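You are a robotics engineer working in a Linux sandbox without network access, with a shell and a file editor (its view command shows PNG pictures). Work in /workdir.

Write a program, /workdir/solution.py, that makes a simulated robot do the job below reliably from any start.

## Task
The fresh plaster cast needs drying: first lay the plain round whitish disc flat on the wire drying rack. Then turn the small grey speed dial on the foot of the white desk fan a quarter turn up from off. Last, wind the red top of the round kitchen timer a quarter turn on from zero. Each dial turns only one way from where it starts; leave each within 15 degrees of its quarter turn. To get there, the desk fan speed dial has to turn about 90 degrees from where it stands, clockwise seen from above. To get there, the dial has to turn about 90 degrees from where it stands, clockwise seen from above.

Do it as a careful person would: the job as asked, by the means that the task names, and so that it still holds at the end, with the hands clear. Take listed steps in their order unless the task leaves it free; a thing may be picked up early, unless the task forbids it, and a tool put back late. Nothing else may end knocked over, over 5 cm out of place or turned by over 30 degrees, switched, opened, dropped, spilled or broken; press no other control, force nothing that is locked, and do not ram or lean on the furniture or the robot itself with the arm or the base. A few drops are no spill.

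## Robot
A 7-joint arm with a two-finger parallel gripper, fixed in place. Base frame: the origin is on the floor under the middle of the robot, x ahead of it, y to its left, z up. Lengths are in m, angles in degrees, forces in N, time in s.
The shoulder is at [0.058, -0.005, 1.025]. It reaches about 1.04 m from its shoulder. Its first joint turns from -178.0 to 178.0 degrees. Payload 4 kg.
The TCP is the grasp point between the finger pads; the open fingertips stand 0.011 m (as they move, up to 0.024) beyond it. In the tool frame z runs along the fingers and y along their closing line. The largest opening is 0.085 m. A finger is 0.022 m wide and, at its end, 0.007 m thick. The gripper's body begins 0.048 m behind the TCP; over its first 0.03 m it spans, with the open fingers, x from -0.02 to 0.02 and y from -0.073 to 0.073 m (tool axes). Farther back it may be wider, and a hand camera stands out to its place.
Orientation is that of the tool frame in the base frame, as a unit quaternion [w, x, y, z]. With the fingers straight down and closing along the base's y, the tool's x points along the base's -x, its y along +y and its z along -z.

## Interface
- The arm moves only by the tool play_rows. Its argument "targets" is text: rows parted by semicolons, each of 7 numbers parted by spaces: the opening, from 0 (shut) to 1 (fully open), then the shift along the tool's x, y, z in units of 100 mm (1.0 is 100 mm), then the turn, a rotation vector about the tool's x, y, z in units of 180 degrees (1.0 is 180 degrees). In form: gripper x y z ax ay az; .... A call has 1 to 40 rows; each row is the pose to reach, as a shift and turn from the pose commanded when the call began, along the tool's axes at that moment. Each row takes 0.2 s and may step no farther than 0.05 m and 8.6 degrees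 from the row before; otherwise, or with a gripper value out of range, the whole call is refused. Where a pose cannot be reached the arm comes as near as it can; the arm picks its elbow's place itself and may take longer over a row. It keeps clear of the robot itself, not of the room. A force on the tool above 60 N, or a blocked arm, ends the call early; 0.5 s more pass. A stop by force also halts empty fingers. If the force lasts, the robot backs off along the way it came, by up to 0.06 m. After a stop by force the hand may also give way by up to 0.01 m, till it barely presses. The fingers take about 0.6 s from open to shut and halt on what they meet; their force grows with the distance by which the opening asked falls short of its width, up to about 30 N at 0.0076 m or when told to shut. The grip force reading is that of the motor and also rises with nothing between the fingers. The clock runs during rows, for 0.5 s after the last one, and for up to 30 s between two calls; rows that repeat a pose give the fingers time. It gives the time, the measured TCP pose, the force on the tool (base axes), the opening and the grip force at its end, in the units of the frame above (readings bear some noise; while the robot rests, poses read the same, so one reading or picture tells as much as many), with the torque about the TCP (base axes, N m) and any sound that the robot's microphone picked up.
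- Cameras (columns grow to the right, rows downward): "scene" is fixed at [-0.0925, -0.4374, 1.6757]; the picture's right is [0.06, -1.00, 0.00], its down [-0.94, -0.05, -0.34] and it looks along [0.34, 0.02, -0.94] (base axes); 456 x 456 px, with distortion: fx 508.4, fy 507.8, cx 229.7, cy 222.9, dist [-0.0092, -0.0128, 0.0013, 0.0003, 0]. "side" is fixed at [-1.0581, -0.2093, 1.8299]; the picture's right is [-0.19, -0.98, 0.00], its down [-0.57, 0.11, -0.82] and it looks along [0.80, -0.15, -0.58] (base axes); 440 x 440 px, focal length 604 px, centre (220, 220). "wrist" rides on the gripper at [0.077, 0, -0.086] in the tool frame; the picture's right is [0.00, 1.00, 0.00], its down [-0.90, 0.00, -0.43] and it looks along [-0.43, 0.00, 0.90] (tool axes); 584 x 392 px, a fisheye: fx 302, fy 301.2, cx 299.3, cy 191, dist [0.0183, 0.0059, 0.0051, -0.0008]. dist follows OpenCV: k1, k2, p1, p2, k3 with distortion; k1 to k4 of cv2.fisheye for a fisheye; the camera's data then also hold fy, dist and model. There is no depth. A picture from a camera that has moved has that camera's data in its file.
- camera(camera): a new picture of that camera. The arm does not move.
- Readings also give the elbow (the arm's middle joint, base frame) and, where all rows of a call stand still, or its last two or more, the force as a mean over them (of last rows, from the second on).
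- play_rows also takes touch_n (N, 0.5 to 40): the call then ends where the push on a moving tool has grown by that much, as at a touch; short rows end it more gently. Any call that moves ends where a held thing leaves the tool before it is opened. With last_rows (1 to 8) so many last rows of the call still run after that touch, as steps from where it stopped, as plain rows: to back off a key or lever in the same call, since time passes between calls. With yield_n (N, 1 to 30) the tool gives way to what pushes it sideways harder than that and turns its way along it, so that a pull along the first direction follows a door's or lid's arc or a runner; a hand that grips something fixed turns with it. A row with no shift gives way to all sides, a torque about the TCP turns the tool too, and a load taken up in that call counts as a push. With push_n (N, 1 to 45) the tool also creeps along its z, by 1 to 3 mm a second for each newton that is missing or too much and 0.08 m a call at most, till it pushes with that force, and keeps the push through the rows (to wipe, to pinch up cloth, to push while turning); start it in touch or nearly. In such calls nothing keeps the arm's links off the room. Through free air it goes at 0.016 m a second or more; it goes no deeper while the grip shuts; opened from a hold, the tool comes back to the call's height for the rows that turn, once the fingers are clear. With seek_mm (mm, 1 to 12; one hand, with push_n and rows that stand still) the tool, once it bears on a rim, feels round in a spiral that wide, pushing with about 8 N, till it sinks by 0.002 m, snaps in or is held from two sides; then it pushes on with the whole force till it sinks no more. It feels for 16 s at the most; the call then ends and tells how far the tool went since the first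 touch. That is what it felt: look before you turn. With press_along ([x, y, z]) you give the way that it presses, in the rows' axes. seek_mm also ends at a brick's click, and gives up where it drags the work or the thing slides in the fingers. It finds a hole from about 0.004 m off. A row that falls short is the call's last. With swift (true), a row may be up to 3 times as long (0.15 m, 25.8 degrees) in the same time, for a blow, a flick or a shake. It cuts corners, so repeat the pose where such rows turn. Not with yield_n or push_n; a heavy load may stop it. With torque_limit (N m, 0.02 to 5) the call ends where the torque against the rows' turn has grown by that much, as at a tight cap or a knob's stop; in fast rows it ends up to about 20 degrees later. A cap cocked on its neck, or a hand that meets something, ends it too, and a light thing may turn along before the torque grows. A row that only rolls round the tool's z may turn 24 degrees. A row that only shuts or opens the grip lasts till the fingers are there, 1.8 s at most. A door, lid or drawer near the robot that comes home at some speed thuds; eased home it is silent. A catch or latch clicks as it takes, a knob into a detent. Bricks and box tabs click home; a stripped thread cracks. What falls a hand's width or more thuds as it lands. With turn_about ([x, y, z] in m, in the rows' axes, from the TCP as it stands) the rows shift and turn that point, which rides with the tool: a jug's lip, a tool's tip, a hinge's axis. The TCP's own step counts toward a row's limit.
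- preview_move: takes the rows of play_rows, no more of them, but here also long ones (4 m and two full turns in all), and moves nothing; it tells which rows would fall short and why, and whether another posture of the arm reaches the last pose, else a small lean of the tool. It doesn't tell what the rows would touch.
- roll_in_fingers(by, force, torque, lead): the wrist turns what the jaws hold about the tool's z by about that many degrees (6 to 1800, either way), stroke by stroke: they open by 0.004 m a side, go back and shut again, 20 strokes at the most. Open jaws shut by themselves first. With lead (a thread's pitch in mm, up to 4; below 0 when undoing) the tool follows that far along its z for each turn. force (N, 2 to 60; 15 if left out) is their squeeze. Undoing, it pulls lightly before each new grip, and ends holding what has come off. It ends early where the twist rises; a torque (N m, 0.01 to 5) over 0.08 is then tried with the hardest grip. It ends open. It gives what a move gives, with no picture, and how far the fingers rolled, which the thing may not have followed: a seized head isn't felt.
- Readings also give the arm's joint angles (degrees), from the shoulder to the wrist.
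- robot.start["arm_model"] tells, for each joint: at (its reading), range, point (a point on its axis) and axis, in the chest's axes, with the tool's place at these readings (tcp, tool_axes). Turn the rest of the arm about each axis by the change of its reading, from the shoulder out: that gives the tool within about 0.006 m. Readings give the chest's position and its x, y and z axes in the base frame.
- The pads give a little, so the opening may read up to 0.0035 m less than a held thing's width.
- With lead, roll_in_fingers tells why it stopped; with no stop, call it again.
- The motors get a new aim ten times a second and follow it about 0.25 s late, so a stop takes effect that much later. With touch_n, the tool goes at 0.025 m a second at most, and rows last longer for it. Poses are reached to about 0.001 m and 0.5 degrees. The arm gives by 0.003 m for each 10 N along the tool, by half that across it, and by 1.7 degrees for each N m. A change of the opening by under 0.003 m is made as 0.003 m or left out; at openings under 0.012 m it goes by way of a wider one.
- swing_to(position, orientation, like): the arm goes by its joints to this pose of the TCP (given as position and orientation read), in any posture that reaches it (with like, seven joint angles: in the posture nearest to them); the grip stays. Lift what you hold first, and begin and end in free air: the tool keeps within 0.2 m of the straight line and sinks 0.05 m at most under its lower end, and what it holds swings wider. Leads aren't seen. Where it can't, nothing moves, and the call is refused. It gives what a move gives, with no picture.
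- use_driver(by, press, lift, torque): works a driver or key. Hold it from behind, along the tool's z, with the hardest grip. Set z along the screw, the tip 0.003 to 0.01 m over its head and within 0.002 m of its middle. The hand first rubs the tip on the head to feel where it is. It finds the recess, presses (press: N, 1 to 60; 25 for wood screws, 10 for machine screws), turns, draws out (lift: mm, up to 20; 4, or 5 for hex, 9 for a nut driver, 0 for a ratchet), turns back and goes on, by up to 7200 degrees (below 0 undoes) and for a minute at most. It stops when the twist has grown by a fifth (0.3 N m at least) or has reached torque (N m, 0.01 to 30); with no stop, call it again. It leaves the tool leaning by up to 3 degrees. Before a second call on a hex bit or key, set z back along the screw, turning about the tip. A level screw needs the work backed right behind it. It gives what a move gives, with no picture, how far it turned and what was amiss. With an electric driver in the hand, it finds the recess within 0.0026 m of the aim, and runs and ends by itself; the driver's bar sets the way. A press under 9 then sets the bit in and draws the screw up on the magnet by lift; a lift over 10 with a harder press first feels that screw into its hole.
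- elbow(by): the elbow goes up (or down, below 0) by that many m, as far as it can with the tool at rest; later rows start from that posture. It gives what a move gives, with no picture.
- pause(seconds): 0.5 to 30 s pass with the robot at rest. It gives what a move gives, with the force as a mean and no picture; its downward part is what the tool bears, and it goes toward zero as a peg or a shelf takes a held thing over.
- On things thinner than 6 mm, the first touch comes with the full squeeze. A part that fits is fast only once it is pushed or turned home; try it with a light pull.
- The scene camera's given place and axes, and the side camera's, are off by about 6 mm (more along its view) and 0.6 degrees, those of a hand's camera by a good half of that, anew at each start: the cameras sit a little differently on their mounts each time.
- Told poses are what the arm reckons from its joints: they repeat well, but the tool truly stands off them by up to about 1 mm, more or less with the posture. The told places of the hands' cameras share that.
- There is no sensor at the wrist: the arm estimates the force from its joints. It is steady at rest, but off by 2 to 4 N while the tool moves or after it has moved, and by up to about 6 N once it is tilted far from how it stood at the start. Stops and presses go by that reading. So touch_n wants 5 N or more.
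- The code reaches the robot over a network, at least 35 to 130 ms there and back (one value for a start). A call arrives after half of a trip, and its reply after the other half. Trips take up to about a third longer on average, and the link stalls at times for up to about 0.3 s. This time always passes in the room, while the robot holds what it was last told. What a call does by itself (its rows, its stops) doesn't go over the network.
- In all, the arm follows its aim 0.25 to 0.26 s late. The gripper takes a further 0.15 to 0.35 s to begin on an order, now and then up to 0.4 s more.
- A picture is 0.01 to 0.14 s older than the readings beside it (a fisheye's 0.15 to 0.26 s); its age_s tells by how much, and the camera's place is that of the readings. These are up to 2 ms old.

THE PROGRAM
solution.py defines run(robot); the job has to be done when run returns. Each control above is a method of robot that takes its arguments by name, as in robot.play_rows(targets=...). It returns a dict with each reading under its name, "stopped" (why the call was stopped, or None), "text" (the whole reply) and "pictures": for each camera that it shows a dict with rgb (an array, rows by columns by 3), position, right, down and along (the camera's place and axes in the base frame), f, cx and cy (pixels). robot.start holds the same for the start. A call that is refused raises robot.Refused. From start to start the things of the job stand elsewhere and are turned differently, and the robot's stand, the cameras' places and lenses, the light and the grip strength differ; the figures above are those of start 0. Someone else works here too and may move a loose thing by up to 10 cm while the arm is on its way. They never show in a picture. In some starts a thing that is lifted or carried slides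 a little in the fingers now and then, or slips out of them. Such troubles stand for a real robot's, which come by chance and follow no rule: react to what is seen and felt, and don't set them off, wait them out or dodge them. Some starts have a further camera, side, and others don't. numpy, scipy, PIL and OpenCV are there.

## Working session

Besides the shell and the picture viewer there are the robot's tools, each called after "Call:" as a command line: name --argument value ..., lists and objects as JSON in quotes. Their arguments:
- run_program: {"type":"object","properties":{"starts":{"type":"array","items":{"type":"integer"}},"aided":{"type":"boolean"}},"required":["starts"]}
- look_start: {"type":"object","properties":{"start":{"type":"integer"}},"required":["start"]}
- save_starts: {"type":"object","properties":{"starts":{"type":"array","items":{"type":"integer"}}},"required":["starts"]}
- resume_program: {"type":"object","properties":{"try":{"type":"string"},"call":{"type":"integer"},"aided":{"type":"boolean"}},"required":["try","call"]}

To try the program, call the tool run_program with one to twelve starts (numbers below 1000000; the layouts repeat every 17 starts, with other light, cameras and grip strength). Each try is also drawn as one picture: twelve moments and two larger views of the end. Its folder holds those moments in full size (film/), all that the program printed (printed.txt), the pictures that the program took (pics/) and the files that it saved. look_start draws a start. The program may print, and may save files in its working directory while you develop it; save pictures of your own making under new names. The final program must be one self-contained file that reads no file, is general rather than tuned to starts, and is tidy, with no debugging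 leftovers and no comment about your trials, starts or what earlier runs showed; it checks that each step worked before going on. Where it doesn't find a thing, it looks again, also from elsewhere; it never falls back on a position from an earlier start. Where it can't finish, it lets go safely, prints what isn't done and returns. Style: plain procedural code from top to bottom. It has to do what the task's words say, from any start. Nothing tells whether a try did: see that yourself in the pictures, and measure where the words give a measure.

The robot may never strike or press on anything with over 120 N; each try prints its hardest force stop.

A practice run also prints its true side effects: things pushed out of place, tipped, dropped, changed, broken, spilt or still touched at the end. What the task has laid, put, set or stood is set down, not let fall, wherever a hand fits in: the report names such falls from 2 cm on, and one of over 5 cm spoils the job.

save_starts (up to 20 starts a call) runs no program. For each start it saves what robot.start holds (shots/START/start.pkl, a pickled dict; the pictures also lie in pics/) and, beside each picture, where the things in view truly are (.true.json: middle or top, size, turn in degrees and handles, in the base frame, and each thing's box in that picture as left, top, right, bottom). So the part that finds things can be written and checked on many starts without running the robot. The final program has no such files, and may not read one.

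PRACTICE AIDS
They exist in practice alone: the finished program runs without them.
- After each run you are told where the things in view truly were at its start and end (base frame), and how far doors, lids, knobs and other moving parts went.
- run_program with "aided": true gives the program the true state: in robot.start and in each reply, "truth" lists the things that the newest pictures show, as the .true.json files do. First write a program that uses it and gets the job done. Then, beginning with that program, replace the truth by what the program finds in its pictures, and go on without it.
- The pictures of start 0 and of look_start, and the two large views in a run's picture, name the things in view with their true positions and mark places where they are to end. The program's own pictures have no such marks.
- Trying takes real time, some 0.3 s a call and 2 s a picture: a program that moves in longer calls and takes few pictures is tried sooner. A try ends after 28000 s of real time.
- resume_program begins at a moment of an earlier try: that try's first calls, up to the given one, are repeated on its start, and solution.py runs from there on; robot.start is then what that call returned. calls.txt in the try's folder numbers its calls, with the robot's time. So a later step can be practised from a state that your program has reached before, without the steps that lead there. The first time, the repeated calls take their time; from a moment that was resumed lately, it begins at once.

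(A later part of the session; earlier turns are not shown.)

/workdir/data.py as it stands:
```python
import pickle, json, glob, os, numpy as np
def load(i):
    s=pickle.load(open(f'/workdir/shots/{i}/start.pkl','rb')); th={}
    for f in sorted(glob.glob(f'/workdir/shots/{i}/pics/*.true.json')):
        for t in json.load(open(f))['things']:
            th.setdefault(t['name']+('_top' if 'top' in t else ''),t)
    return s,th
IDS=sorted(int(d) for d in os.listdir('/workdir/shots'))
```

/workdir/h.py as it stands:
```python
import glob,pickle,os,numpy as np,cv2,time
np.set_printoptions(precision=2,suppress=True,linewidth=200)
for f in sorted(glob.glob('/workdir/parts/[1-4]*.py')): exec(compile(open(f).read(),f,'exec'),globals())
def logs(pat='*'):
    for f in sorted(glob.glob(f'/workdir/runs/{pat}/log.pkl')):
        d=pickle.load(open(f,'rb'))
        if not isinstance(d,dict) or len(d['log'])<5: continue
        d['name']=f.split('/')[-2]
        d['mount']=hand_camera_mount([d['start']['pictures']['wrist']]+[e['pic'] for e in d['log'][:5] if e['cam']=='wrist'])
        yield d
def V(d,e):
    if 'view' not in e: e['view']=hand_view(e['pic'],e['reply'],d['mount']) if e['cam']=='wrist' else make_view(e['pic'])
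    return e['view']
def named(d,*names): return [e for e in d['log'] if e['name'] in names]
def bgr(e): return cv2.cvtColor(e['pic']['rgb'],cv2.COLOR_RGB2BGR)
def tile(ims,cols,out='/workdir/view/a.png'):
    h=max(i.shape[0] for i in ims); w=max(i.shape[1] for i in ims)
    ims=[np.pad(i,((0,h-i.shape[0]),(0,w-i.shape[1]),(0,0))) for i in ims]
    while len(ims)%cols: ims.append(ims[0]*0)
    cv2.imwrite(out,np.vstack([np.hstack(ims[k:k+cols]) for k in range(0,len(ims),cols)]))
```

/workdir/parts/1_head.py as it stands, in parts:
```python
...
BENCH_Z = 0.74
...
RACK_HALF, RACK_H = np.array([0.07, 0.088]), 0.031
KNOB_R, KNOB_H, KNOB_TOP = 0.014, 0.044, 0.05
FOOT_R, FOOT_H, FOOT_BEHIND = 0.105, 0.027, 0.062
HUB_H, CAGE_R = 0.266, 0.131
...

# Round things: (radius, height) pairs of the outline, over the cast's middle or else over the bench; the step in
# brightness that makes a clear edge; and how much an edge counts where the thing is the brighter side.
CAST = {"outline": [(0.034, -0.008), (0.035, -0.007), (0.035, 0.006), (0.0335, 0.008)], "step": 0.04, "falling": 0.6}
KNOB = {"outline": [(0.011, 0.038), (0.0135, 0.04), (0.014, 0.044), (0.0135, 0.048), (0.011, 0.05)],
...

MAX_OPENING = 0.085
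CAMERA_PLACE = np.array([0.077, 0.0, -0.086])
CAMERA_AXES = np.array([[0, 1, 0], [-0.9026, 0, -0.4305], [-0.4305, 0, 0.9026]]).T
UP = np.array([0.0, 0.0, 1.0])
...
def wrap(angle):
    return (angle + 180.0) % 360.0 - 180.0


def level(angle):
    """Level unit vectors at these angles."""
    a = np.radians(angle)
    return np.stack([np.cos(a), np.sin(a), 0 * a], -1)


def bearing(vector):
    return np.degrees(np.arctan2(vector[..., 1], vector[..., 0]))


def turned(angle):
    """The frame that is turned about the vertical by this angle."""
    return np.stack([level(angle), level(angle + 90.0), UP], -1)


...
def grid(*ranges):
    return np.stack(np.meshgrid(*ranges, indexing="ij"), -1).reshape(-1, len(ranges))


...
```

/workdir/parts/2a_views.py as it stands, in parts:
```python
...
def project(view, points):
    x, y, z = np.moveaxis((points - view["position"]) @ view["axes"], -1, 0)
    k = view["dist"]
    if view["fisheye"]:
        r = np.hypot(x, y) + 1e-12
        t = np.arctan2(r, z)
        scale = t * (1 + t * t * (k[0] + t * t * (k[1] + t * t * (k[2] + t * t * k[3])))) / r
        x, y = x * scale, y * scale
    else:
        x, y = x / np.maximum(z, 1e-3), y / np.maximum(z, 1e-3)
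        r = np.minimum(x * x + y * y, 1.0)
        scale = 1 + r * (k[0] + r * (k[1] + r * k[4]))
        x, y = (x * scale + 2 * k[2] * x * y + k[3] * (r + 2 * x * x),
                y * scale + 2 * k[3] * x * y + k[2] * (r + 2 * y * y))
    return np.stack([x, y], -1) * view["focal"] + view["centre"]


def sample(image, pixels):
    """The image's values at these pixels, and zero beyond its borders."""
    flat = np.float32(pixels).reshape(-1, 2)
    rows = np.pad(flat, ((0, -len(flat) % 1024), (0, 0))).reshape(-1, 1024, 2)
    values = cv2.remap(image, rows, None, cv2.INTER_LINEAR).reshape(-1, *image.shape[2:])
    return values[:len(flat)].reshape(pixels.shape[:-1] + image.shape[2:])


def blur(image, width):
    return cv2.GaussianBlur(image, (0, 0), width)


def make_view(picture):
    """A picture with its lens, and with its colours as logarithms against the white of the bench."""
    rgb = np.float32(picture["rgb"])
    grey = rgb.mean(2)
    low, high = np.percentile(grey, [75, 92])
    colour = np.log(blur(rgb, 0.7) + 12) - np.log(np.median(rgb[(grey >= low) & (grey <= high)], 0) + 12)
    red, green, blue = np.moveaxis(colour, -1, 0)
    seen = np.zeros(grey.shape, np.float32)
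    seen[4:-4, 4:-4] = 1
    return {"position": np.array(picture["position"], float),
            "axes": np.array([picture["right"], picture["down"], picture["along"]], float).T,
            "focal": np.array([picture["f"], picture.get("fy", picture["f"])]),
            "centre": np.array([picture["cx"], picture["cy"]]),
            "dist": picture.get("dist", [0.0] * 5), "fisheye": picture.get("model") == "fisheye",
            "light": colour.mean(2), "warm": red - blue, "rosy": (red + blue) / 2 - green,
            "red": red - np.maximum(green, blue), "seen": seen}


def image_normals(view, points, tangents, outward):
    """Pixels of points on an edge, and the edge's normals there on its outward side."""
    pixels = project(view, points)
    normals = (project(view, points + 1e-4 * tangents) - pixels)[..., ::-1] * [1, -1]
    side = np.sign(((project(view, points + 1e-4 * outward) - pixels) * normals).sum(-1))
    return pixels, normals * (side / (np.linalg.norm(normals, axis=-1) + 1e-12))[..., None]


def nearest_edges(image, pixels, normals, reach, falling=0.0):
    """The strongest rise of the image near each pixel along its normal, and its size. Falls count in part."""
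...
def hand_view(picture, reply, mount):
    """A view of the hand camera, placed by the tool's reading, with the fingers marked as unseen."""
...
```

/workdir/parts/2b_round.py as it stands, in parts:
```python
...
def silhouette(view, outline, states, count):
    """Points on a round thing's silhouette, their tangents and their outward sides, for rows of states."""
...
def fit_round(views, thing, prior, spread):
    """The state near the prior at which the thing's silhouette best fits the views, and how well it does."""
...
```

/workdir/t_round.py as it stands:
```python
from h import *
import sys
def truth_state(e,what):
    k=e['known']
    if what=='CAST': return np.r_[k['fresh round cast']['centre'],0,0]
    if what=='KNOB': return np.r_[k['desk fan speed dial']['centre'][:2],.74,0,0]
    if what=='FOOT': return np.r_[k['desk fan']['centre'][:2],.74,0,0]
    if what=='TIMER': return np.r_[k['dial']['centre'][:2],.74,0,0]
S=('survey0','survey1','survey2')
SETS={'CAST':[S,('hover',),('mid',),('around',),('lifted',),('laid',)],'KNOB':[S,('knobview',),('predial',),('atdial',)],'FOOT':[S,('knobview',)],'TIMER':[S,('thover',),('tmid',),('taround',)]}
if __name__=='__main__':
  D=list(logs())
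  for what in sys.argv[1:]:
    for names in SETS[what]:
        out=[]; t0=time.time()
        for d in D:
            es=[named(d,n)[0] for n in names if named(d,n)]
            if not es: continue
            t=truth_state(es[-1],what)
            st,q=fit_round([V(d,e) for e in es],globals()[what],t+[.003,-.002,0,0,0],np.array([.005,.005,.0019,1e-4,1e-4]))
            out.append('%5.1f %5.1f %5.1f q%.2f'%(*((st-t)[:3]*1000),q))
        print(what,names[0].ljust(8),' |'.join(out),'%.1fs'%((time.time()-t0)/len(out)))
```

```bash
cd /workdir; python - <<'E'
s=open('/workdir/parts/1_head.py').read()
a=s.index("CAST = {"); b=s.index("MAX_OPENING =")
s=s[:a]+'''CAST = {"outline": [(0.035, -0.008), (0.035, 0.0065), (0.0325, 0.008)], "step": 0.04, "falling": 0.6}
KNOB = {"outline": [(0.009, 0.0375), (0.0136, 0.04), (0.0138, 0.045), (0.0126, 0.047)], "step": 0.1, "falling": 0.0}
FOOT = {"outline": [(0.1, 0.0), (0.1043, 0.0104), (0.097, 0.019), (0.0903, 0.0256)], "step": 0.04, "falling": 1.0}
TIMER = {"outline": [(0.0301, 0.049), (0.0289, 0.0546), (0.0276, 0.0571), (0.015, 0.06)], "step": 0.25, "falling": 0.0}

'''+s[b:]
open('/workdir/parts/1_head.py','w').write(s)
E
sed -i 's/\.0019,1e-4/ZS,1e-4/; s/^S=/ZS=float(os.environ.get("ZS",.0019))\nS=/' t_round.py; ZS=0.0003 python t_round.py CAST KNOB FOOT TIMER
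cat > t_show.py <<'E'
from h import *
from t_round import truth_state
def draw(d,e,thing,states,k=2,half=70):
    v=V(d,e); im=cv2.resize(bgr(e),None,fx=k,fy=k,interpolation=cv2.INTER_CUBIC)
    for st,c in zip(states,[(0,200,0),(0,0,255),(255,0,0)]):
        px=(project(v,silhouette(v,thing['outline'],st,36)[0])+.5)*k-.5
        for p in px: cv2.circle(im,tuple(np.int32(p.round())),1,c,-1)
    c=np.int32(px.mean(0)); half=int(np.abs(px-c).max()*1.4)
    im=cv2.resize(cv2.getRectSubPix(im,(2*half,2*half),tuple(map(float,c))),(220,220),interpolation=cv2.INTER_AREA)
    cv2.putText(im,d['name'][4:]+' '+e['name'],(3,12),0,.4,(255,0,0),1); return im
if __name__=='__main__':
    ims=[]
    for d in logs():
        for n in('survey0','survey2','hover','laid'):
            for e in named(d,n)[:1]:
                t=truth_state(e,'CAST'); st,q=fit_round([V(d,e)],CAST,t+[.003,-.002,0,0,0],np.array([.005,.005,.0003,1e-4,1e-4]))
                ims.append(draw(d,e,CAST,[t,st]))
    tile(ims[:24],6)
E
python t_show.py
```

```text
CAST survey0    0.6  -1.7  -0.7 q0.78 | -1.9  -0.3   1.3 q0.89 |  1.1  -1.4   0.8 q0.88 | -2.4  -1.6   0.5 q0.76 | -0.1  -0.3  -0.3 q0.82 |  3.4  -0.7  -0.1 q0.71 | -2.2  -1.0  -1.8 q0.74 |  0.0  -1.6  -0.2 q0.73 0.2s
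CAST hover      1.0  -2.3   1.4 q0.81 | -1.0  -0.5   0.1 q0.81 |  0.5  -2.9   0.8 q0.82 | -1.0   0.5  -1.6 q0.73 | -2.2  -0.9   2.0 q0.75 |  1.5  -2.3   0.6 q0.84 |  0.1  -0.8  -1.0 q0.70 |  1.2  -1.4   0.6 q0.74 0.1s
CAST mid        0.3  -0.9   1.3 q0.84 | 15.2  -7.1  -0.3 q0.84 |  1.5  -1.4   1.2 q0.85 |  7.2  -9.5   1.9 q0.35 |  0.6  -0.6   1.8 q0.84 |-11.1 -11.3  -1.5 q0.83 | -5.5   4.5  -1.8 q0.37 | -0.1  -0.8  -1.2 q0.82 0.1s
CAST around     0.7  -0.2   0.0 q0.86 | -0.5  -0.2  -0.0 q0.85 |  0.7  -0.5   0.2 q0.79 | -1.4  -0.7   1.1 q0.81 |  0.3   0.3  -0.9 q0.82 |  0.6   0.8  -0.5 q0.80 | -0.2  -0.6  -0.8 q0.83 0.1s
CAST lifted     0.1  -0.4  -0.5 q0.84 | -0.9  -0.4  -0.6 q0.83 | -0.1  -0.4   0.2 q0.80 | -1.4   0.3  -0.1 q0.79 |  0.6  -0.1  -0.9 q0.75 | -0.5  -0.3  -0.8 q0.74 | -0.5  -0.2   0.3 q0.82 0.1s
CAST laid       1.2   3.6  -2.0 q0.61 | -0.9  -0.7   1.0 q0.75 |  6.9   1.0  -2.1 q0.63 | -1.6   5.5  -2.8 q0.47 |  0.2  -1.9   0.4 q0.65 |  2.9   8.8  -0.0 q0.67 | -0.6  -0.7  -0.0 q0.78 0.1s
KNOB survey0    0.3  -1.3  -0.9 q0.77 | -1.2  -0.9  -0.6 q0.77 |  1.1  -1.6  -0.4 q0.77 | -1.8  -2.5   0.9 q0.80 | -0.9  -1.3   0.9 q0.77 |  2.2  -1.4  -0.5 q0.79 | -0.8  -0.3  -1.2 q0.78 |  0.3  -3.2   1.0 q0.78 0.1s
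KNOB knobview   0.4   0.1  -0.0 q0.69 |  1.1   0.5  -0.7 q0.61 |  0.7  -1.0  -1.0 q0.72 |  0.4   0.4   0.1 q0.69 |  1.4   0.2  -0.9 q0.70 |  1.6  -0.9  -1.8 q0.68 |  0.3  -0.4   0.2 q0.67 0.1s
KNOB predial    1.0   1.2  -0.7 q0.68 | -0.4   0.2   0.0 q0.71 |  1.4  -0.1   0.5 q0.80 | -0.2  -0.5   0.7 q0.71 |  0.6   0.6  -0.7 q0.68 |  2.0   0.9  -0.2 q0.69 |  1.2  -0.7   0.1 q0.68 0.1s
KNOB atdial     1.2   3.3  -0.3 q0.69 |  1.6   1.0  -0.5 q0.65 |  1.6   0.1   0.2 q0.72 |  0.8  -0.3   0.7 q0.46 |  0.6  -0.1   0.1 q0.66 |  3.4   1.7  -1.0 q0.68 |  0.8  -0.1   0.1 q0.70 0.1s
FOOT survey0    0.8   1.0  -1.6 q0.76 |  1.5   0.5  -1.4 q0.73 |  3.1  -0.5   1.2 q0.73 |  0.5  -1.0   0.9 q0.73 |  2.9   0.3  -0.8 q0.72 |  2.5   2.0  -0.4 q0.71 |  1.2   0.5  -1.6 q0.69 |  2.6  -0.6  -0.3 q0.72 0.1s
FOOT knobview   2.3   2.7  -0.4 q0.61 |  4.7   1.1  -1.3 q0.59 | -3.8  -1.1   0.6 q0.70 |  3.6   0.6  -0.3 q0.60 | -2.7   0.4   0.4 q0.71 |  4.1  -0.4  -1.7 q0.58 |  4.2   0.6  -1.1 q0.61 0.0s
TIMER survey0    0.1  -2.1  -1.7 q0.88 | -0.5  -1.3   0.0 q0.90 |  1.2  -1.8  -1.1 q0.90 |  0.3  -4.9  -2.2 q0.86 |  0.2  -1.2  -1.7 q0.85 |  1.7  -2.1  -0.9 q0.79 | -0.2  -1.3  -3.1 q0.79 | -0.7  -1.5  -0.5 q0.80 0.1s
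TIMER thover    -0.1  -1.9   0.1 q0.87 | -0.0  -1.3   1.4 q0.86 |  0.5  -0.6   0.8 q0.87 |  0.3   0.0   0.1 q0.87 |  0.5  -0.3  -1.0 q0.87 | -0.4  -0.4   0.2 q0.86 0.1s
TIMER tmid      -0.3  -0.6   1.4 q0.86 |  0.4  -1.1   2.1 q0.83 |  0.2  -0.1  -0.7 q0.86 | -0.2  -0.3   1.1 q0.86 |  0.0  -1.1  -0.9 q0.86 | -1.0  -1.2   1.3 q0.86 0.1s
TIMER taround   -0.6  -1.2   1.6 q0.83 |  0.7  -1.0   1.7 q0.76 | -0.2  -1.3   2.2 q0.82 | -0.2  -0.7   1.6 q0.81 | -1.1  -0.2   0.2 q0.79 | -1.0  -1.3   1.0 q0.82 0.1s
```

View /workdir/view/a.png

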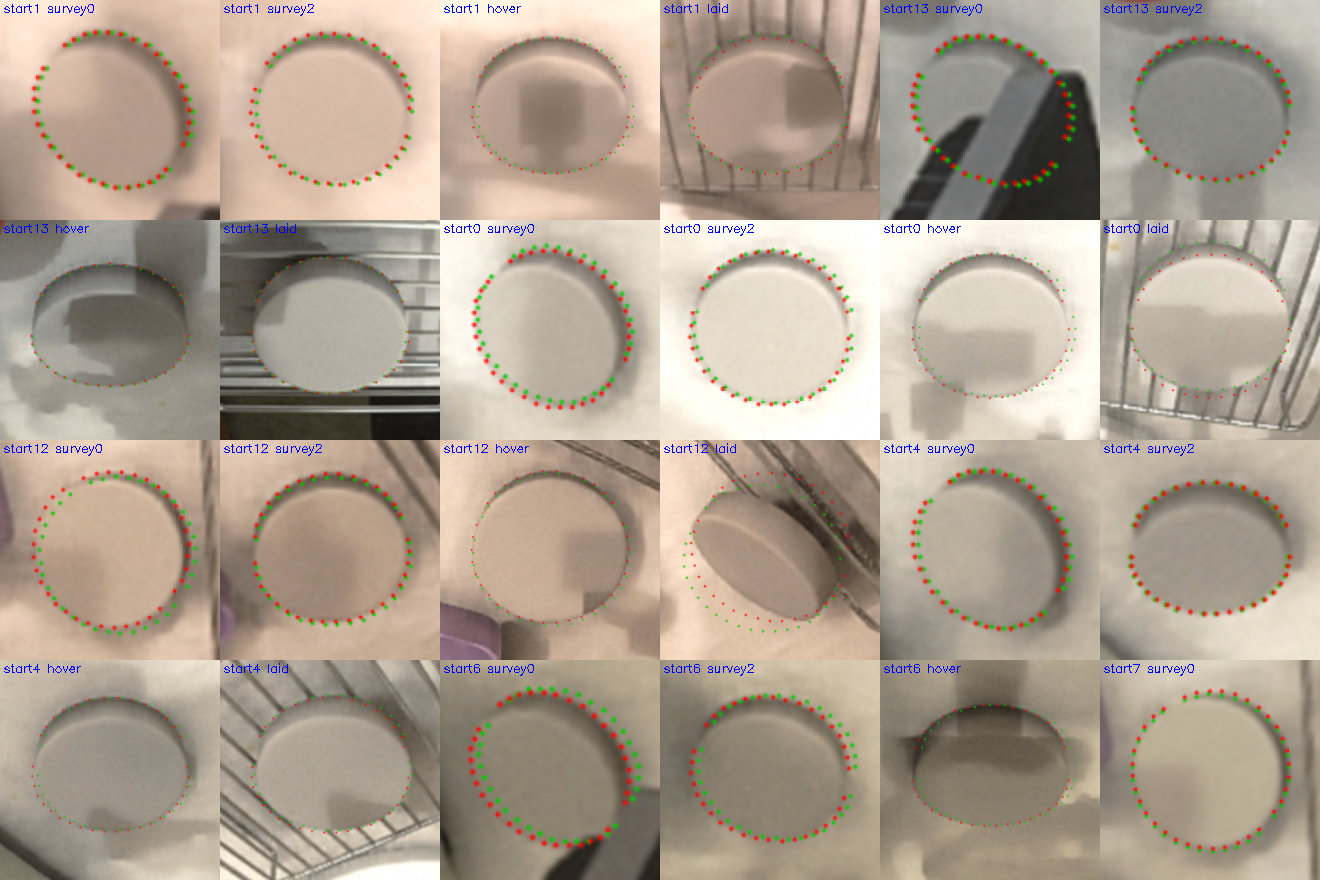

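```bash
cd /workdir; cat > t_col.py <<'E'
from h import *
from data import load,IDS
import collections
R=collections.defaultdict(list)
def add(v,name,P,cam):
    px=project(v,np.atleast_2d(P)); ok=sample(v['seen'],px)>.99
    if ok.all(): R[name,cam].append([np.median(sample(v[k],px)) for k in('light','warm','rosy','red')])
def items(k):
    fan=np.r_[k['desk fan speed dial']['centre'][:2],.74]; T=turned(k['drying rack_top']['yaw']); F=lambda *a: fan+T@np.array(a)
    ring=lambda c,r: c+r*level(np.arange(0,360,45.))
    out={'knob':ring(F(0,0,.047),.005),'purple':ring(F(-.188,-.175,.02),.015),'blue':ring(F(-.198,-.285,.02),.015),'plate':ring(F(.007,-.35,.092),.05),'scale':ring(F(-.373,-.235,.018),.05),
     'pink':ring(F(-.343,.08,.108),.02),'steel':ring(F(-.458,.08,.108),.02),'foot':ring(F(0,0,.027),.027),'bench':ring(F(-.1,-.3,0),.01)}
    if 'dial' in k: out['timer']=ring(np.r_[k['dial']['centre'][:2],.8],.015)
    if 'fresh round cast' in k: out['cast']=ring(np.array(k['fresh round cast']['centre'])+[0,0,.008],.02)
    return out
for d in logs():
    for e in d['log'][:8]:
        for n,P in items(e['known']).items(): add(V(d,e),n,P,e['cam'])
for i in IDS:
    s,k=load(i)
    if 'desk fan speed dial' not in k or 'drying rack_top' not in k: continue
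    for cam in('scene','wrist'):
        v=make_view(s['pictures'][cam]) if cam=='scene' else hand_view(s['pictures'][cam],s,(CAMERA_PLACE,CAMERA_AXES))
        for n,P in items(k).items(): add(v,n,P,cam)
for key in sorted(R):
    a=np.array(R[key]); print(key,len(a),*[np.percentile(a[:,j],[5,25,50,75,95]) for j in range(4)])
E
python t_col.py
```

```text
('bench', 'scene') 106 [-0.06  0.01  0.05  0.09  0.15] [-0.03 -0.01 -0.    0.    0.02] [-0.01 -0.   -0.    0.    0.  ] [-0.03 -0.01 -0.01 -0.    0.01]
('bench', 'wrist') 128 [-0.2  -0.06  0.05  0.1   0.17] [-0.06 -0.04 -0.01  0.01  0.08] [-0.02 -0.01 -0.    0.    0.02] [-0.07 -0.04 -0.02  0.    0.04]
('blue', 'scene') 98 [-0.51 -0.42 -0.38 -0.34 -0.31] [-0.47 -0.43 -0.43 -0.41 -0.4 ] [-0.09 -0.08 -0.07 -0.07 -0.07] [-0.47 -0.43 -0.43 -0.41 -0.4 ]
('blue', 'wrist') 97 [-0.54 -0.46 -0.4  -0.35 -0.29] [-0.5  -0.47 -0.44 -0.42 -0.38] [-0.11 -0.09 -0.08 -0.08 -0.07] [-0.5  -0.47 -0.44 -0.42 -0.38]
('cast', 'scene') 108 [-0.23 -0.17 -0.13 -0.09 -0.04] [-0.01  0.    0.02  0.03  0.05] [-0.01 -0.   -0.    0.    0.01] [-0.01 -0.    0.01  0.01  0.02]
('cast', 'wrist') 130 [-0.47 -0.25 -0.1  -0.03  0.07] [-0.06 -0.02  0.02  0.05  0.1 ] [-0.02 -0.01 -0.01  0.    0.01] [-0.06 -0.02  0.01  0.02  0.06]
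('foot', 'scene') 108 [-0.12 -0.06  0.04  0.08  0.14] [-0.06 -0.04 -0.03 -0.02  0.02] [-0.01 -0.01 -0.   -0.    0.  ] [-0.06 -0.04 -0.03 -0.02  0.  ]
('foot', 'wrist') 100 [-0.09 -0.02  0.04  0.1   0.25] [-0.12 -0.06 -0.04 -0.02  0.01] [-0.02 -0.01 -0.   -0.    0.01] [-0.12 -0.06 -0.04 -0.03 -0.  ]
('knob', 'scene') 108 [-0.47 -0.4  -0.33 -0.28 -0.07] [-0.09 -0.07 -0.06 -0.05 -0.02] [-0.   -0.    0.    0.01  0.01] [-0.09 -0.07 -0.06 -0.05 -0.02]
('knob', 'wrist') 116 [-0.55 -0.39 -0.32 -0.2   0.01] [-0.12 -0.08 -0.07 -0.05 -0.  ] [-0.02 -0.    0.    0.01  0.01] [-0.12 -0.08 -0.07 -0.05 -0.  ]
('pink', 'scene') 105 [-0.36 -0.24 -0.2  -0.16 -0.11] [0.37 0.42 0.44 0.47 0.5 ] [0.19 0.22 0.23 0.24 0.25] [0.37 0.42 0.44 0.46 0.5 ]
('pink', 'wrist') 42 [-0.46 -0.31 -0.21 -0.16 -0.1 ] [0.36 0.41 0.44 0.46 0.53] [0.18 0.21 0.22 0.23 0.25] [0.36 0.41 0.43 0.46 0.51]
('plate', 'scene') 31 [-1.08 -1.01 -0.98 -0.96 -0.9 ] [-0.31 -0.3  -0.28 -0.27 -0.25] [-0.03 -0.03 -0.02 -0.02 -0.02] [-0.31 -0.3  -0.28 -0.27 -0.25]
('plate', 'wrist') 44 [-0.97 -0.94 -0.9  -0.87 -0.81] [-0.32 -0.31 -0.29 -0.28 -0.25] [-0.05 -0.04 -0.03 -0.02 -0.02] [-0.32 -0.31 -0.29 -0.28 -0.25]
('purple', 'scene') 108 [-0.49 -0.38 -0.33 -0.3  -0.25] [-0.19 -0.17 -0.16 -0.15 -0.13] [0.17 0.18 0.18 0.19 0.2 ] [-0.19 -0.17 -0.16 -0.15 -0.13]
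('purple', 'wrist') 107 [-0.57 -0.43 -0.34 -0.28 -0.23] [-0.21 -0.19 -0.16 -0.14 -0.1 ] [0.16 0.17 0.19 0.2  0.21] [-0.21 -0.19 -0.16 -0.14 -0.1 ]
('scale', 'scene') 20 [-1.39 -1.32 -1.2  -0.98 -0.5 ] [-0.08 -0.07 -0.07 -0.05 -0.03] [0.01 0.02 0.02 0.03 0.03] [-0.08 -0.07 -0.07 -0.05 -0.03]
('scale', 'wrist') 55 [-1.32 -1.29 -1.25 -1.2  -1.14] [-0.13 -0.1  -0.09 -0.03  0.01] [-0.    0.01  0.02  0.02  0.03] [-0.13 -0.1  -0.09 -0.03  0.01]
('steel', 'scene') 46 [-0.42 -0.36 -0.32 -0.28 -0.22] [-0.37 -0.29 -0.27 -0.26 -0.24] [-0.06 -0.04 -0.03 -0.03 -0.02] [-0.37 -0.29 -0.27 -0.26 -0.24]
('steel', 'wrist') 23 [-0.52 -0.4  -0.35 -0.29 -0.23] [-0.35 -0.33 -0.3  -0.27 -0.25] [-0.06 -0.05 -0.04 -0.04 -0.03] [-0.35 -0.33 -0.3  -0.27 -0.25]
('timer', 'scene') 108 [-0.92 -0.85 -0.8  -0.74 -0.65] [0.87 1.01 1.1  1.16 1.24] [0.42 0.47 0.5  0.51 0.54] [0.85 0.98 1.05 1.09 1.16]
('timer', 'wrist') 103 [-1.1  -0.97 -0.82 -0.67 -0.58] [0.8  1.03 1.18 1.24 1.29] [0.38 0.47 0.51 0.53 0.54] [0.79 0.99 1.09 1.15 1.19]
```

```bash
cd /workdir; python - <<'E'
s=open('/workdir/parts/1_head.py').read()
a=s.index("# Round things:"); b=s.index("MAX_OPENING =")
s=s[:a]+'''# Round things. "outlines": (radius, height) pairs, over the cast's middle or else over the bench; "image": where the
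# thing stands out; "inside": where it may be; "step": the rise at a clear edge; "falling": how much a fall counts.
CAST = {"outlines": [[(0.035, -0.008), (0.035, 0.0065)], [(0.0342, 0.0072)]],
        "image": "light", "inside": "plain", "step": 0.04, "falling": 0.8}
KNOB = {"outlines": [[(0.009, 0.0375), (0.0136, 0.04), (0.0138, 0.045), (0.0126, 0.047)]],
        "image": "light", "inside": "plain", "step": 0.1, "falling": 0.0}
FOOT = {"outlines": [[(0.1, 0.0), (0.1043, 0.0104), (0.097, 0.019), (0.0903, 0.0256)]],
        "image": "light", "inside": "plain", "step": 0.04, "falling": 1.0}
TIMER = {"outlines": [[(0.0301, 0.049), (0.0289, 0.0546), (0.0276, 0.0571), (0.015, 0.06)]],
         "image": "unred", "inside": "red", "step": 0.25, "falling": 0.0}

'''+s[b:]
open('/workdir/parts/1_head.py','w').write(s)
s=open('/workdir/parts/2a_views.py').read()
a=s.index("    red, green, blue = np.moveaxis"); b=s.index("    seen = np.zeros")
s=s[:a]+'''    red, green, blue = np.moveaxis(colour, -1, 0)
    light, warm, rosy = colour.mean(2), red - blue, (red + blue) / 2 - green
    coloured, dark = (warm < -0.19) | (warm > 0.3) | (rosy > 0.1), light < -0.75
'''+s[b:]
a=s.index('            "light": colour.mean(2)'); b=s.index("\n\n\ndef image_normals")
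s=s[:a]+'''            "light": light, "unred": np.maximum(green, blue) - red, "seen": seen,
            "plain": np.float32(~coloured & (light > -1.0)), "red": np.float32(red - green > 0.65),
            "blue": np.float32((warm < -0.14) & ~dark), "coloured": np.float32(coloured & ~dark),
            "dark": np.float32(dark)}'''+s[b:]
open('/workdir/parts/2a_views.py','w').write(s)
E
cat > parts/2b_round.py <<'E'


# ---------------------------------------------------------------- round things

def axis_of(state):
    """A round thing's state is its place, then the level part of its axis."""
    lean = state[..., 3:]
    return np.concatenate([lean, np.sqrt(np.maximum(1 - (lean ** 2).sum(-1, keepdims=True), 0.01))], -1)


def upright(places, z):
    places = np.asarray(places)[..., :2]
    return np.concatenate([places, np.broadcast_to([z, 0.0, 0.0], places.shape[:-1] + (3,))], -1)


def silhouette(view, thing, states, count):
    """Pixels along a round thing's edges, and the outward normals there, for rows of states."""
    place, axis, around = states[..., None, :3], axis_of(states)[..., None, :], level(np.arange(count) * 360 / count)
    radial = around - (around * axis).sum(-1, keepdims=True) / (1 + axis[..., 2:]) * (axis + UP)
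    out, over = (((view["position"] - place) * way).sum(-1, keepdims=True) for way in (radial, axis))
    rings = []
    for radii, heights in map(np.transpose, thing["outlines"]):
        corner = np.arctan2(radii - out, over - heights).argmax(-1)[..., None]
        rings.append(project(view, place + radii[corner] * radial + heights[corner] * axis))
    normals = np.concatenate([np.roll(ring, 1, -2) - np.roll(ring, -1, -2) for ring in rings], -2)[..., ::-1] * [1, -1]
    return np.concatenate(rings, -2), normals / (np.linalg.norm(normals, axis=-1, keepdims=True) + 1e-9)


def edge_scores(views, thing, states, slack):
    """For rows of states, how much of the thing's silhouette lies within about this distance of an edge."""
    total, count = np.zeros(len(states)), np.zeros(len(states))
    for view in views:
        width = max(0.8, slack * view["focal"][0] / np.linalg.norm(states[:, :3].mean(0) - view["position"]))
        down, right = np.gradient(2.5 * width * blur(view[thing["image"]], width))
        slopes = np.dstack([right, down, view["seen"]]).astype(np.float32)
        for k in range(0, len(states), 4000):
            pixels, normals = silhouette(view, thing, states[k:k + 4000], 24)
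            dx, dy, seen = np.moveaxis(sample(slopes, pixels), -1, 0)
            across, along = dx * normals[..., 0] + dy * normals[..., 1], dy * normals[..., 0] - dx * normals[..., 1]
            rise = np.maximum(np.maximum(across, -thing["falling"] * across) - 1.5 * np.abs(along), 0)
            inside = sample(view[thing["inside"]], 0.7 * pixels + 0.3 * pixels.mean(1, keepdims=True))
            total[k:k + 4000] += (seen * inside * rise / (rise + thing["step"])).mean(1)
            count[k:k + 4000] += seen.mean(1)
    return total / np.maximum(count + 0.1, 0.45 * len(views))


def settle(views, thing, state, spread):
    """Draw the silhouette onto the nearest edges: the state, and the share of the silhouette that lies on one."""
    def gaps(state):
        return np.concatenate([((silhouette(view, thing, state, 60)[0] - edges) * normals).sum(1)
                               for view, edges, normals, _, _ in found])

    def misses(change):
        return np.r_[0.4 * weights * np.arcsinh(gaps(prior + spread * change) / 0.6), change]

    prior, change = state, np.zeros(5)
    for reach in (2.5, 1.5, 1.5):
        found = []
        for view in views:
            pixels, normals = silhouette(view, thing, state, 60)
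            edges, size = nearest_edges(view[thing["image"]], pixels, normals, reach, thing["falling"])
            inside = sample(view[thing["inside"]], 0.7 * pixels + 0.3 * pixels.mean(0))
            seen = sample(view["seen"], pixels) > 0.99
            found.append((view, edges, normals, seen * inside * np.clip(size / thing["step"], 0, 1), seen))
        weights, seen = (np.concatenate([entry[k] for entry in found]) for k in (3, 4))
        change = least_squares(misses, change, max_nfev=10).x
        state = prior + spread * change
    return state


def best_apart(states, scores, count):
    """The best states, no two of them in the same small cell."""
    states = states[np.argsort(-scores)[:200 * count]]
    return states[np.sort(np.unique((states / [0.012, 0.012, 1, 0.4, 0.4]).round(), axis=0, return_index=True)[1])[:count]]


def find_round(views, thing, states, spread):
    """Of the states, which lie about spread apart, the best one after refining, and its score."""
    noise = np.random.default_rng(0).standard_normal((150 if spread[3] > 0 else 40, 5))
    for slack, count, scale in ((0.0025, 24, 0.6), (0.0015, 8, 0.3)):
        states = best_apart(states, edge_scores(views, thing, states, slack), count)
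        states = (states[:, None] + scale * spread * noise).reshape(-1, 5)
    state = settle(views, thing, states[edge_scores(views, thing, states, 0.001).argmax()], spread)
    return state, edge_scores(views, thing, state[None], 0.001)[0]


def places_near(centre, reach, step):
    offsets = grid(*2 * [np.arange(-reach, reach + 1e-6, step)])
    return centre[:2] + offsets[np.linalg.norm(offsets, axis=1) <= reach]


def find_upright(views, thing, centre, reach, z):
    states = upright(places_near(centre, reach, 0.004), z)
    return find_round(views, thing, states, np.array([0.004, 0.004, 0.0, 0.0, 0.0]))
E
cat > t_round.py <<'E'
from h import *
import sys
def truth_state(e,what):
    k=e['known']
    if what=='CAST': return np.r_[k['fresh round cast']['centre'],0,0]
    if what=='KNOB': return np.r_[k['desk fan speed dial']['centre'][:2],.74,0,0]
    if what=='FOOT': return np.r_[k['desk fan']['centre'][:2],.74,0,0]
    if what=='TIMER': return np.r_[k['dial']['centre'][:2],.74,0,0]
S=('survey0','survey1','survey2')
SETS={'CAST':[S,('survey0',),('survey1',),('hover',),('mid',),('around',),('laid',),('knobview',)],'KNOB':[S,('knobview',),('predial',)],'FOOT':[S],'TIMER':[S,('thover',),('tmid',),('taround',)]}
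if __name__=='__main__':
  D=list(logs())
  for what in sys.argv[1:]:
    for names in SETS[what]:
        out=[]; t0=time.time()
        for d in D:
            es=[named(d,n)[0] for n in names if named(d,n)]
            if not es: continue
            t=truth_state(es[-1],what); vs=[V(d,e) for e in es]
            reach=.3 if len(vs)>1 and what!='FOOT' else .12 if what in('CAST','TIMER') else .03
            st,q=find_upright(vs,globals()[what],t+[.003,-.002,0,0,0],reach,t[2])
            P=places_near(t,reach,.004); P=P[np.linalg.norm(P-t[:2],axis=1)>.02]
            q2=find_round(vs,globals()[what],upright(P,t[2]),np.array([.003,.003,0,0,0]))[1]
            out.append('%5.1f %5.1f q%.2f/%.2f'%(*((st-t)[:2]*1000),q,q2))
        print(what,names[0].ljust(8),' |'.join(out),'%.1fs'%((time.time()-t0)/len(out)/2))
E
python t_round.py CAST KNOB FOOT TIMER
```

```text
CAST survey0   -1.1  -1.9 q0.48/0.28 | -1.3  -0.9 q0.56/0.27 |  1.2  -1.8 q0.61/0.26 | -2.7  -1.9 q0.54/0.29 | -0.9  -0.1 q0.57/0.31 |  2.7  -0.9 q0.47/0.24 | -2.7  -0.6 q0.44/0.28 | -0.6  -1.3 q0.44/0.36 0.5s
CAST survey0    0.7  -1.6 q0.45/0.25 | -1.7  -1.7 q0.43/0.26 |  1.6  -2.2 q0.54/0.33 | -2.6  -2.5 q0.48/0.34 | -0.2  -1.9 q0.47/0.26 |  4.6  -1.9 q0.45/0.26 | -1.5   0.4 q0.46/0.29 |  0.6  -4.2 q0.44/0.28 0.1s
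CAST survey1   -2.4  -3.0 q0.56/0.35 | -0.5  -0.6 q0.62/0.31 |  1.1  -1.7 q0.63/0.33 | -3.0  -2.6 q0.56/0.31 | -1.5   0.1 q0.60/0.34 | -1.3   1.9 q0.51/0.32 | -4.4  -1.7 q0.50/0.28 | -1.0  -0.6 q0.46/0.29 0.1s
CAST hover      1.5  -1.6 q0.45/0.28 | -0.9  -0.5 q0.54/0.29 |  0.8  -2.8 q0.55/0.26 | -1.3   1.2 q0.51/0.35 | -1.6   0.3 q0.41/0.21 |  2.1  -1.8 q0.51/0.28 | -0.1  -1.3 q0.50/0.29 |  1.4  -1.3 q0.47/0.23 0.1s
CAST mid        1.3  -0.2 q0.54/0.21 | 14.7  -7.1 q0.65/0.65 |  2.1  -1.2 q0.62/0.24 |-26.7  10.4 q0.58/0.58 |  3.8  -2.5 q0.50/0.33 |-13.2 -13.6 q0.68/0.68 |-35.8 -10.2 q0.51/0.51 | -1.8   0.1 q0.62/0.35 0.1s
CAST around     3.7   2.3 q0.42/0.33 | -0.5  -0.5 q0.44/0.30 |  0.6  -0.3 q0.49/0.19 | -0.9  -1.0 q0.61/0.38 | -1.0   1.4 q0.62/0.33 |  0.3  -0.0 q0.61/0.41 | -1.1  -0.3 q0.66/0.27 0.1s
CAST laid      -1.1  -1.2 q0.44/0.29 | -1.3  -0.2 q0.56/0.29 |  0.4  -0.5 q0.47/0.29 | 85.5 -100.3 q0.29/0.26 | -0.1   0.4 q0.51/0.37 |  0.2  -0.2 q0.36/0.31 | -1.4  -0.4 q0.58/0.34 0.1s
CAST knobview  -0.5  -1.3 q0.50/0.32 | -1.3   0.0 q0.56/0.32 | -0.5  -1.8 q0.44/0.34 | -1.1   1.1 q0.43/0.31 | -0.1  -0.6 q0.56/0.29 |  0.3   0.3 q0.50/0.31 |  0.3  -1.5 q0.59/0.31 0.1s
KNOB survey0   -0.0  -1.6 q0.39/0.24 | -1.3  -0.9 q0.40/0.22 |  0.9  -1.6 q0.40/0.20 | -1.1  -2.5 q0.36/0.27 | -0.3  -1.4 q0.32/0.29 |  2.1  -1.6 q0.39/0.24 | -1.6  -0.4 q0.35/0.19 |  1.1  -3.3 q0.33/0.27 0.3s
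KNOB knobview   0.4   0.1 q0.41/0.15 |  0.1   0.4 q0.38/0.17 | -0.8  -1.2 q0.45/0.16 |  0.7   0.4 q0.42/0.20 |  0.1  -0.0 q0.44/0.19 | -1.0  -1.3 q0.40/0.13 |  0.5  -0.4 q0.37/0.16 0.0s
KNOB predial    0.3  -0.8 q0.45/0.25 | -0.4   0.2 q0.46/0.21 |  3.2   0.8 q0.47/0.17 |  2.0   0.9 q0.45/0.12 | -1.3  -0.3 q0.48/0.22 |  1.4   0.6 q0.47/0.22 |  1.6  -0.6 q0.44/0.17 0.0s
FOOT survey0    0.4  -0.0 q0.45/0.28 |  0.8   0.3 q0.39/0.25 |  4.0  -0.4 q0.44/0.26 |  1.1  -1.1 q0.47/0.28 |  2.4   0.1 q0.45/0.26 |  2.5   1.8 q0.44/0.26 |  0.4   0.1 q0.36/0.25 |  2.5  -0.5 q0.41/0.27 0.1s
TIMER survey0   -0.2  -1.9 q0.51/0.14 | -0.5  -1.3 q0.59/0.06 |  1.1  -1.5 q0.52/0.09 | -1.3  -3.5 q0.61/0.52 | -0.3  -0.2 q0.50/0.06 |  1.7  -2.1 q0.46/0.25 | -2.3  -0.6 q0.51/0.29 | -0.9  -1.1 q0.49/0.08 0.4s
TIMER thover    -0.1  -1.8 q0.58/0.10 | -1.9  -0.8 q0.32/0.02 |  0.9  -0.6 q0.55/0.09 |  0.3   0.0 q0.60/0.09 | -0.2  -0.7 q0.55/0.07 | -0.4  -0.4 q0.60/0.09 0.1s
TIMER tmid       0.6   0.1 q0.53/0.10 |  0.1  -0.7 q0.31/0.01 | -0.3  -0.1 q0.54/0.08 |  0.7  -0.2 q0.51/0.10 | -0.7  -1.4 q0.58/0.07 | -0.1  -1.0 q0.57/0.09 0.1s
TIMER taround    0.1  -0.2 q0.51/0.08 |  0.3  -0.7 q0.30/0.05 |  1.1  -1.2 q0.54/0.09 |  0.7  -0.5 q0.49/0.09 | -0.9  -0.1 q0.59/0.10 | -0.3  -1.0 q0.50/0.06 0.1s
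```

```bash
cd /workdir; sed -i 's/red - green > 0.65/red - green > 0.55/' parts/2a_views.py; cat > parts/2c_things.py <<'E'


# ---------------------------------------------------------------- the things of the job

def spot_fan(view):
    """The fan in one view: a grey dial, on a round foot, under blue vanes. Its place, its turn and a score."""
    axis = view["axes"][:, 2]
    middle = view["position"] + axis * (BENCH_Z - view["position"][2]) / axis[2]
    knobs = upright(places_near(middle, 0.6, 0.004), BENCH_Z)
    knobs = knobs[sample(view["plain"] * view["seen"], project(view, knobs[:, :3] + KNOB_H * UP)) > 0.5]
    if len(knobs) < 100:
        return None, None, 0.0
    knobs = best_apart(knobs, edge_scores([view], KNOB, knobs, 0.002), 80)
    index, yaws = grid(np.arange(len(knobs)), np.arange(-180.0, 180.0, 3.0)).T
    places, back = knobs[index.astype(int), :3], level(yaws)
    scores = np.repeat(edge_scores([view], KNOB, knobs, 0.002), 120)
    scores += edge_scores([view], FOOT, upright(places + FOOT_BEHIND * back, BENCH_Z), 0.002)
    ring = level(np.arange(0.0, 360.0, 10.0))
    ring = ring[:, :1] * level(yaws + 90.0)[:, None] + ring[:, 1:2] * UP
    hubs = (places + 0.015 * back + HUB_H * UP)[:, None]
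    vanes, beyond = (sample(view["blue"], project(view, hubs + radius * ring)).mean(1) for radius in (0.08, 0.135))
    scores += np.clip(vanes - beyond, 0, 0.25)
    best = scores.argmax()
    return places[best], yaws[best], scores[best]
E
cat > t_fan.py <<'E'
from h import *
from data import load,IDS
t0=time.time(); bad=[]; good=[]
for i in IDS:
    s,k=load(i); v=make_view(s['pictures']['scene']); p,y,q=spot_fan(v)
    if 'desk fan speed dial' not in k: 
        k2=load(i%17)[1]; k2=k2 if 'desk fan speed dial' in k2 else load(i%17+17)[1]; k=dict(k2,**k)
    e=(p-k['desk fan speed dial']['centre'])[:2]*1000; ey=wrap(y-k['drying rack_top']['yaw'])
    if np.linalg.norm(e)>35 or abs(ey)>15:
        bad.append(q); print(i,e,ey,'%.2f'%q)
        im=cv2.cvtColor(s['pictures']['scene']['rgb'],cv2.COLOR_RGB2BGR); cv2.circle(im,tuple(np.int32(project(v,p+.044*UP))),10,(0,0,255),1); cv2.circle(im,tuple(np.int32(project(v,np.array(k['desk fan speed dial']['centre'])))),10,(0,255,0),1); cv2.putText(im,str(i),(5,20),0,.7,(0,255,0),2); cv2.imwrite(f'view/bad{len(bad):02d}.png',im)
    else: good.append((q,np.linalg.norm(e),abs(ey)))
print(len(good),np.percentile(good,[0,5,25,50,95,100],axis=0).T,time.time()-t0)
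tile([cv2.resize(cv2.imread(f'view/bad{j+1:02d}.png'),None,fx=.6,fy=.6,interpolation=cv2.INTER_AREA) for j in range(min(len(bad),15))],5)
for d in logs():
    for e in d['log'][:3]:
        p,y,q=spot_fan(V(d,e)); k=e['known']; print(e['cam'],(p-k['desk fan speed dial']['centre'])[:2]*1000,wrap(y-k['drying rack_top']['yaw']),'%.2f'%q,end=' | ')
    print()
E
python t_fan.py
```

```text
34 [114.98  27.45] -168.0 1.00
49 [-8.25  8.25] -21.0 0.82
98 [[ 0.86  0.97  1.03  1.09  1.17  1.2 ]
 [ 0.48  1.45  5.09  9.21 16.26 22.62]
 [ 0.    0.    0.    0.    3.   12.  ]] 30.135749340057373
scene [-3.71  2.26] 0.0 1.09 | wrist [-1.07 -0.04] 0.0 1.05 | wrist [-2.42 -1.21] 0.0 1.08 | 
scene [13.3   6.67] 0.0 1.03 | wrist [0.1  6.08] -6.0 1.18 | wrist [-2.23 -1.  ] 0.0 1.06 | 
scene [-1.74  1.98] 0.0 1.03 | wrist [1.64 0.01] -3.0 1.19 | wrist [ 0.66 -2.88] 3.0 1.08 | 
scene [ 8.11 -4.86] 0.0 1.13 | wrist [-3.12  2.77] -3.0 1.09 | wrist [-2.48 -2.81] 0.0 1.15 | 
scene [ 8.   -7.72] -3.0 1.07 | wrist [-1.38  3.94] -3.0 0.96 | wrist [-0.74 -1.3 ] 0.0 1.16 | 
scene [2.63 0.75] -3.0 0.98 | wrist [-2.15  0.77] -3.0 1.19 | wrist [ 1.31 -2.31] 0.0 1.13 | 
scene [-3.01  4.08] 0.0 1.12 | wrist [-3.44  1.74] -6.0 1.11 | wrist [-2.82 -2.17] 3.0 1.03 | 
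scene [5.1  5.03] -3.0 1.11 | wrist [-3.02 -0.32] -3.0 0.86 | wrist [ 2.54 -5.38] 3.0 1.04 | 
```

View /workdir/view/a.png

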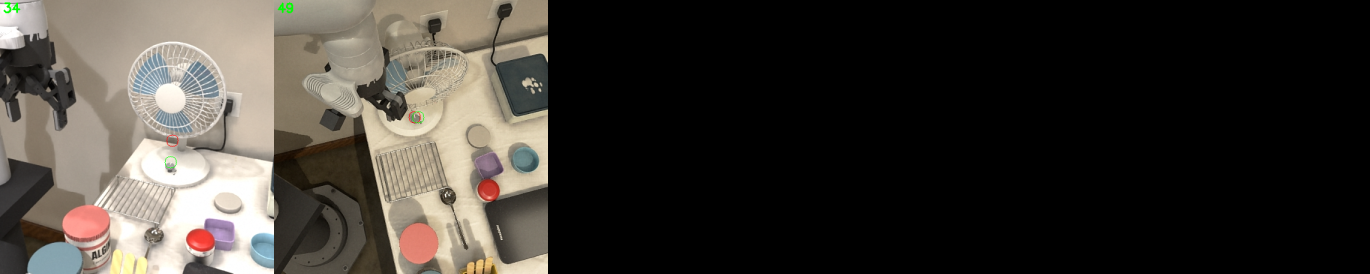

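```bash
cd /workdir; python - <<'E'
s=open('parts/2c_things.py').read()
s=s.replace("""    scores += np.clip(vanes - beyond, 0, 0.25)
""","""    scores += np.clip(vanes - beyond, 0, 0.25)
    scores *= np.abs(wrap(yaws - bearing(places - view["position"]))) < 110
""")
s+='''

def top_down(view, image, centre, z, offsets):
    """The image laid onto a level square at this height, with x down its rows."""
    points = np.dstack(np.meshgrid(centre[0] + offsets, centre[1] + offsets, [z], indexing="ij"))
    return sample(image, project(view, points))


def find_rack(views, centre, reach):
    """The rack as a framed row of thin dark wires: its foot, its turn and a score."""
    step, directions = 0.0015, np.arange(0.0, 180.0, 2.0)
    offsets = np.arange(-reach - 0.12, reach + 0.12, step)
    lights = [top_down(view, view["light"], centre, BENCH_Z + RACK_H - 0.002, offsets) for view in views]
    seens = [top_down(view, view["seen"] * view["plain"], centre, BENCH_Z + RACK_H, offsets) for view in views]
    bends = [[cv2.Sobel(blur(light, 1.0), -1, *order, scale=0.25) for order in ((0, 2), (1, 1), (2, 0))] for light in lights]
    cover = np.maximum(sum(blur(seen, 8) for seen in seens), 0.5 * len(views))
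    along, across = RACK_HALF
    wires = grid(np.linspace(-along, along, 90), np.linspace(-across, across, RACK_WIRES))
    ends = grid([-along, along], np.linspace(-across, across, 240))
    best = (0.0, None, 0.0)
    for yaw in directions:
        scores = 0.0
        for points, turn in ((wires, yaw), (ends, yaw + 90.0)):
            x, y, _ = level(turn + 90.0)
            lines = [np.maximum(x * x * xx + 2 * x * y * xy + y * y * yy - 2 * np.abs(y * y * xx - 2 * x * y * xy + x * x * yy), 0)
                     for xx, xy, yy in bends]
            lines = sum(seen * line / (line + 0.015) for seen, line in zip(seens, lines)) / cover
            kernel = np.zeros((161, 161), np.float32)
            np.add.at(kernel, tuple(np.int32(80.5 + points @ turned(yaw)[:2, :2].T / step).T), 1 / (len(wires) + len(ends)))
            scores = scores + cv2.filter2D(np.float32(lines), -1, kernel, borderType=cv2.BORDER_CONSTANT)
        row, column = np.unravel_index(scores.argmax(), scores.shape)
        if scores.max() > best[0]:
            best = (scores.max(), np.array([centre[0] + offsets[row], centre[1] + offsets[column], BENCH_Z]), yaw)
    return best[1], best[2], best[0]
'''
open('parts/2c_things.py','w').write(s)
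E
cat > t_a.py <<'E'
from h import *
from data import load,IDS
qs=[]
for i in IDS[:50]:
    s,k=load(i); v=make_view(s['pictures']['scene'])
    if 'desk fan speed dial' not in k: continue
    if i==34: print(spot_fan(v))
    c=project(v,np.array(k['desk fan speed dial']['centre'])); cv2.circle(v['seen'],tuple(np.int32(c)),30,0,-1)
    qs.append(spot_fan(v)[2])
print(np.sort(qs))
ims=[]
for d in list(logs())[:4]:
    for e in named(d,'survey0','survey1'):
        v=V(d,e); r=e['known']['drying rack_top']; o=np.arange(-.11,.11,.00075); T=turned(r['yaw'])
        P=np.array(r['top'])-[0,0,.002]+o[:,None,None]*T[:,0]+o[None,:,None]*T[:,1]
        im=sample(bgr(e),project(v,P)); ims.append(im)
        L=sample(v['light'],project(v,P)); 
        from scipy.signal import find_peaks
        a=-L[np.abs(o)<.06].mean(0); b=-L[:,np.abs(o)<.07].mean(1)
        print(d['name'],(o[find_peaks(a,prominence=.06)[0]]*1000).round(0),(o[find_peaks(b,prominence=.05)[0]]*1000).round(0))
tile(ims,4)
E
python t_a.py
```

```text
(array([ 0.22, -0.49,  0.74]), np.float64(6.0), np.float64(0.9554888927500006))
[0.55 0.56 0.58 0.59 0.6  0.6  0.6  0.6  0.6  0.6  0.61 0.61 0.61 0.61 0.62 0.62 0.62 0.62 0.62 0.62 0.62 0.62 0.63 0.63 0.63 0.64 0.65 0.66 0.66 0.67 0.67 0.68 0.68 0.68 0.7  0.7  0.71 0.73 0.73
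 0.73 0.74 0.74 0.74 0.76 0.77 0.79 0.8  0.8  0.8  0.96]
009_start1 [-91. -77. -61. -46. -31. -16.  -1.  14.  29.  44.  59.  72.  89.] [-69.  65.  72.]
009_start1 [-90. -77. -60. -45. -30. -15.  -0.  15.  30.  45.  60.  70.] [-69.  51.]
009_start13 [-90. -77. -61. -46. -31. -15.  -1.  14.  30.  45.  60.  72.  89.  99.] [-69. -52.  64.  70.]
009_start13 [-90. -78. -60. -45. -30. -15.  -0.  15.  30.  45.  60.  71.] [-74. -69. -59.  65.  72.]
011_start0 [-91. -78. -61. -46. -32. -16.  -1.  14.  29.  44.  59.  72.  89.] [-93. -67.  68.  73.]
011_start0 [-90. -78. -60. -45. -30. -15.  -0.  15.  30.  45.  60.  70.] [-71. -66.  68.]
011_start12 [-104.  -92.  -78.  -62.  -47.  -32.  -17.   -2.   13.   28.   43.   58.   71.   88.   96.] [-73. -69.  64.  70.]
011_start12 [-105.  -92.  -79.  -62.  -47.  -32.  -16.   -1.   14.   29.   44.   59.   69.   74.] [-75. -70.  63.  70.]
```

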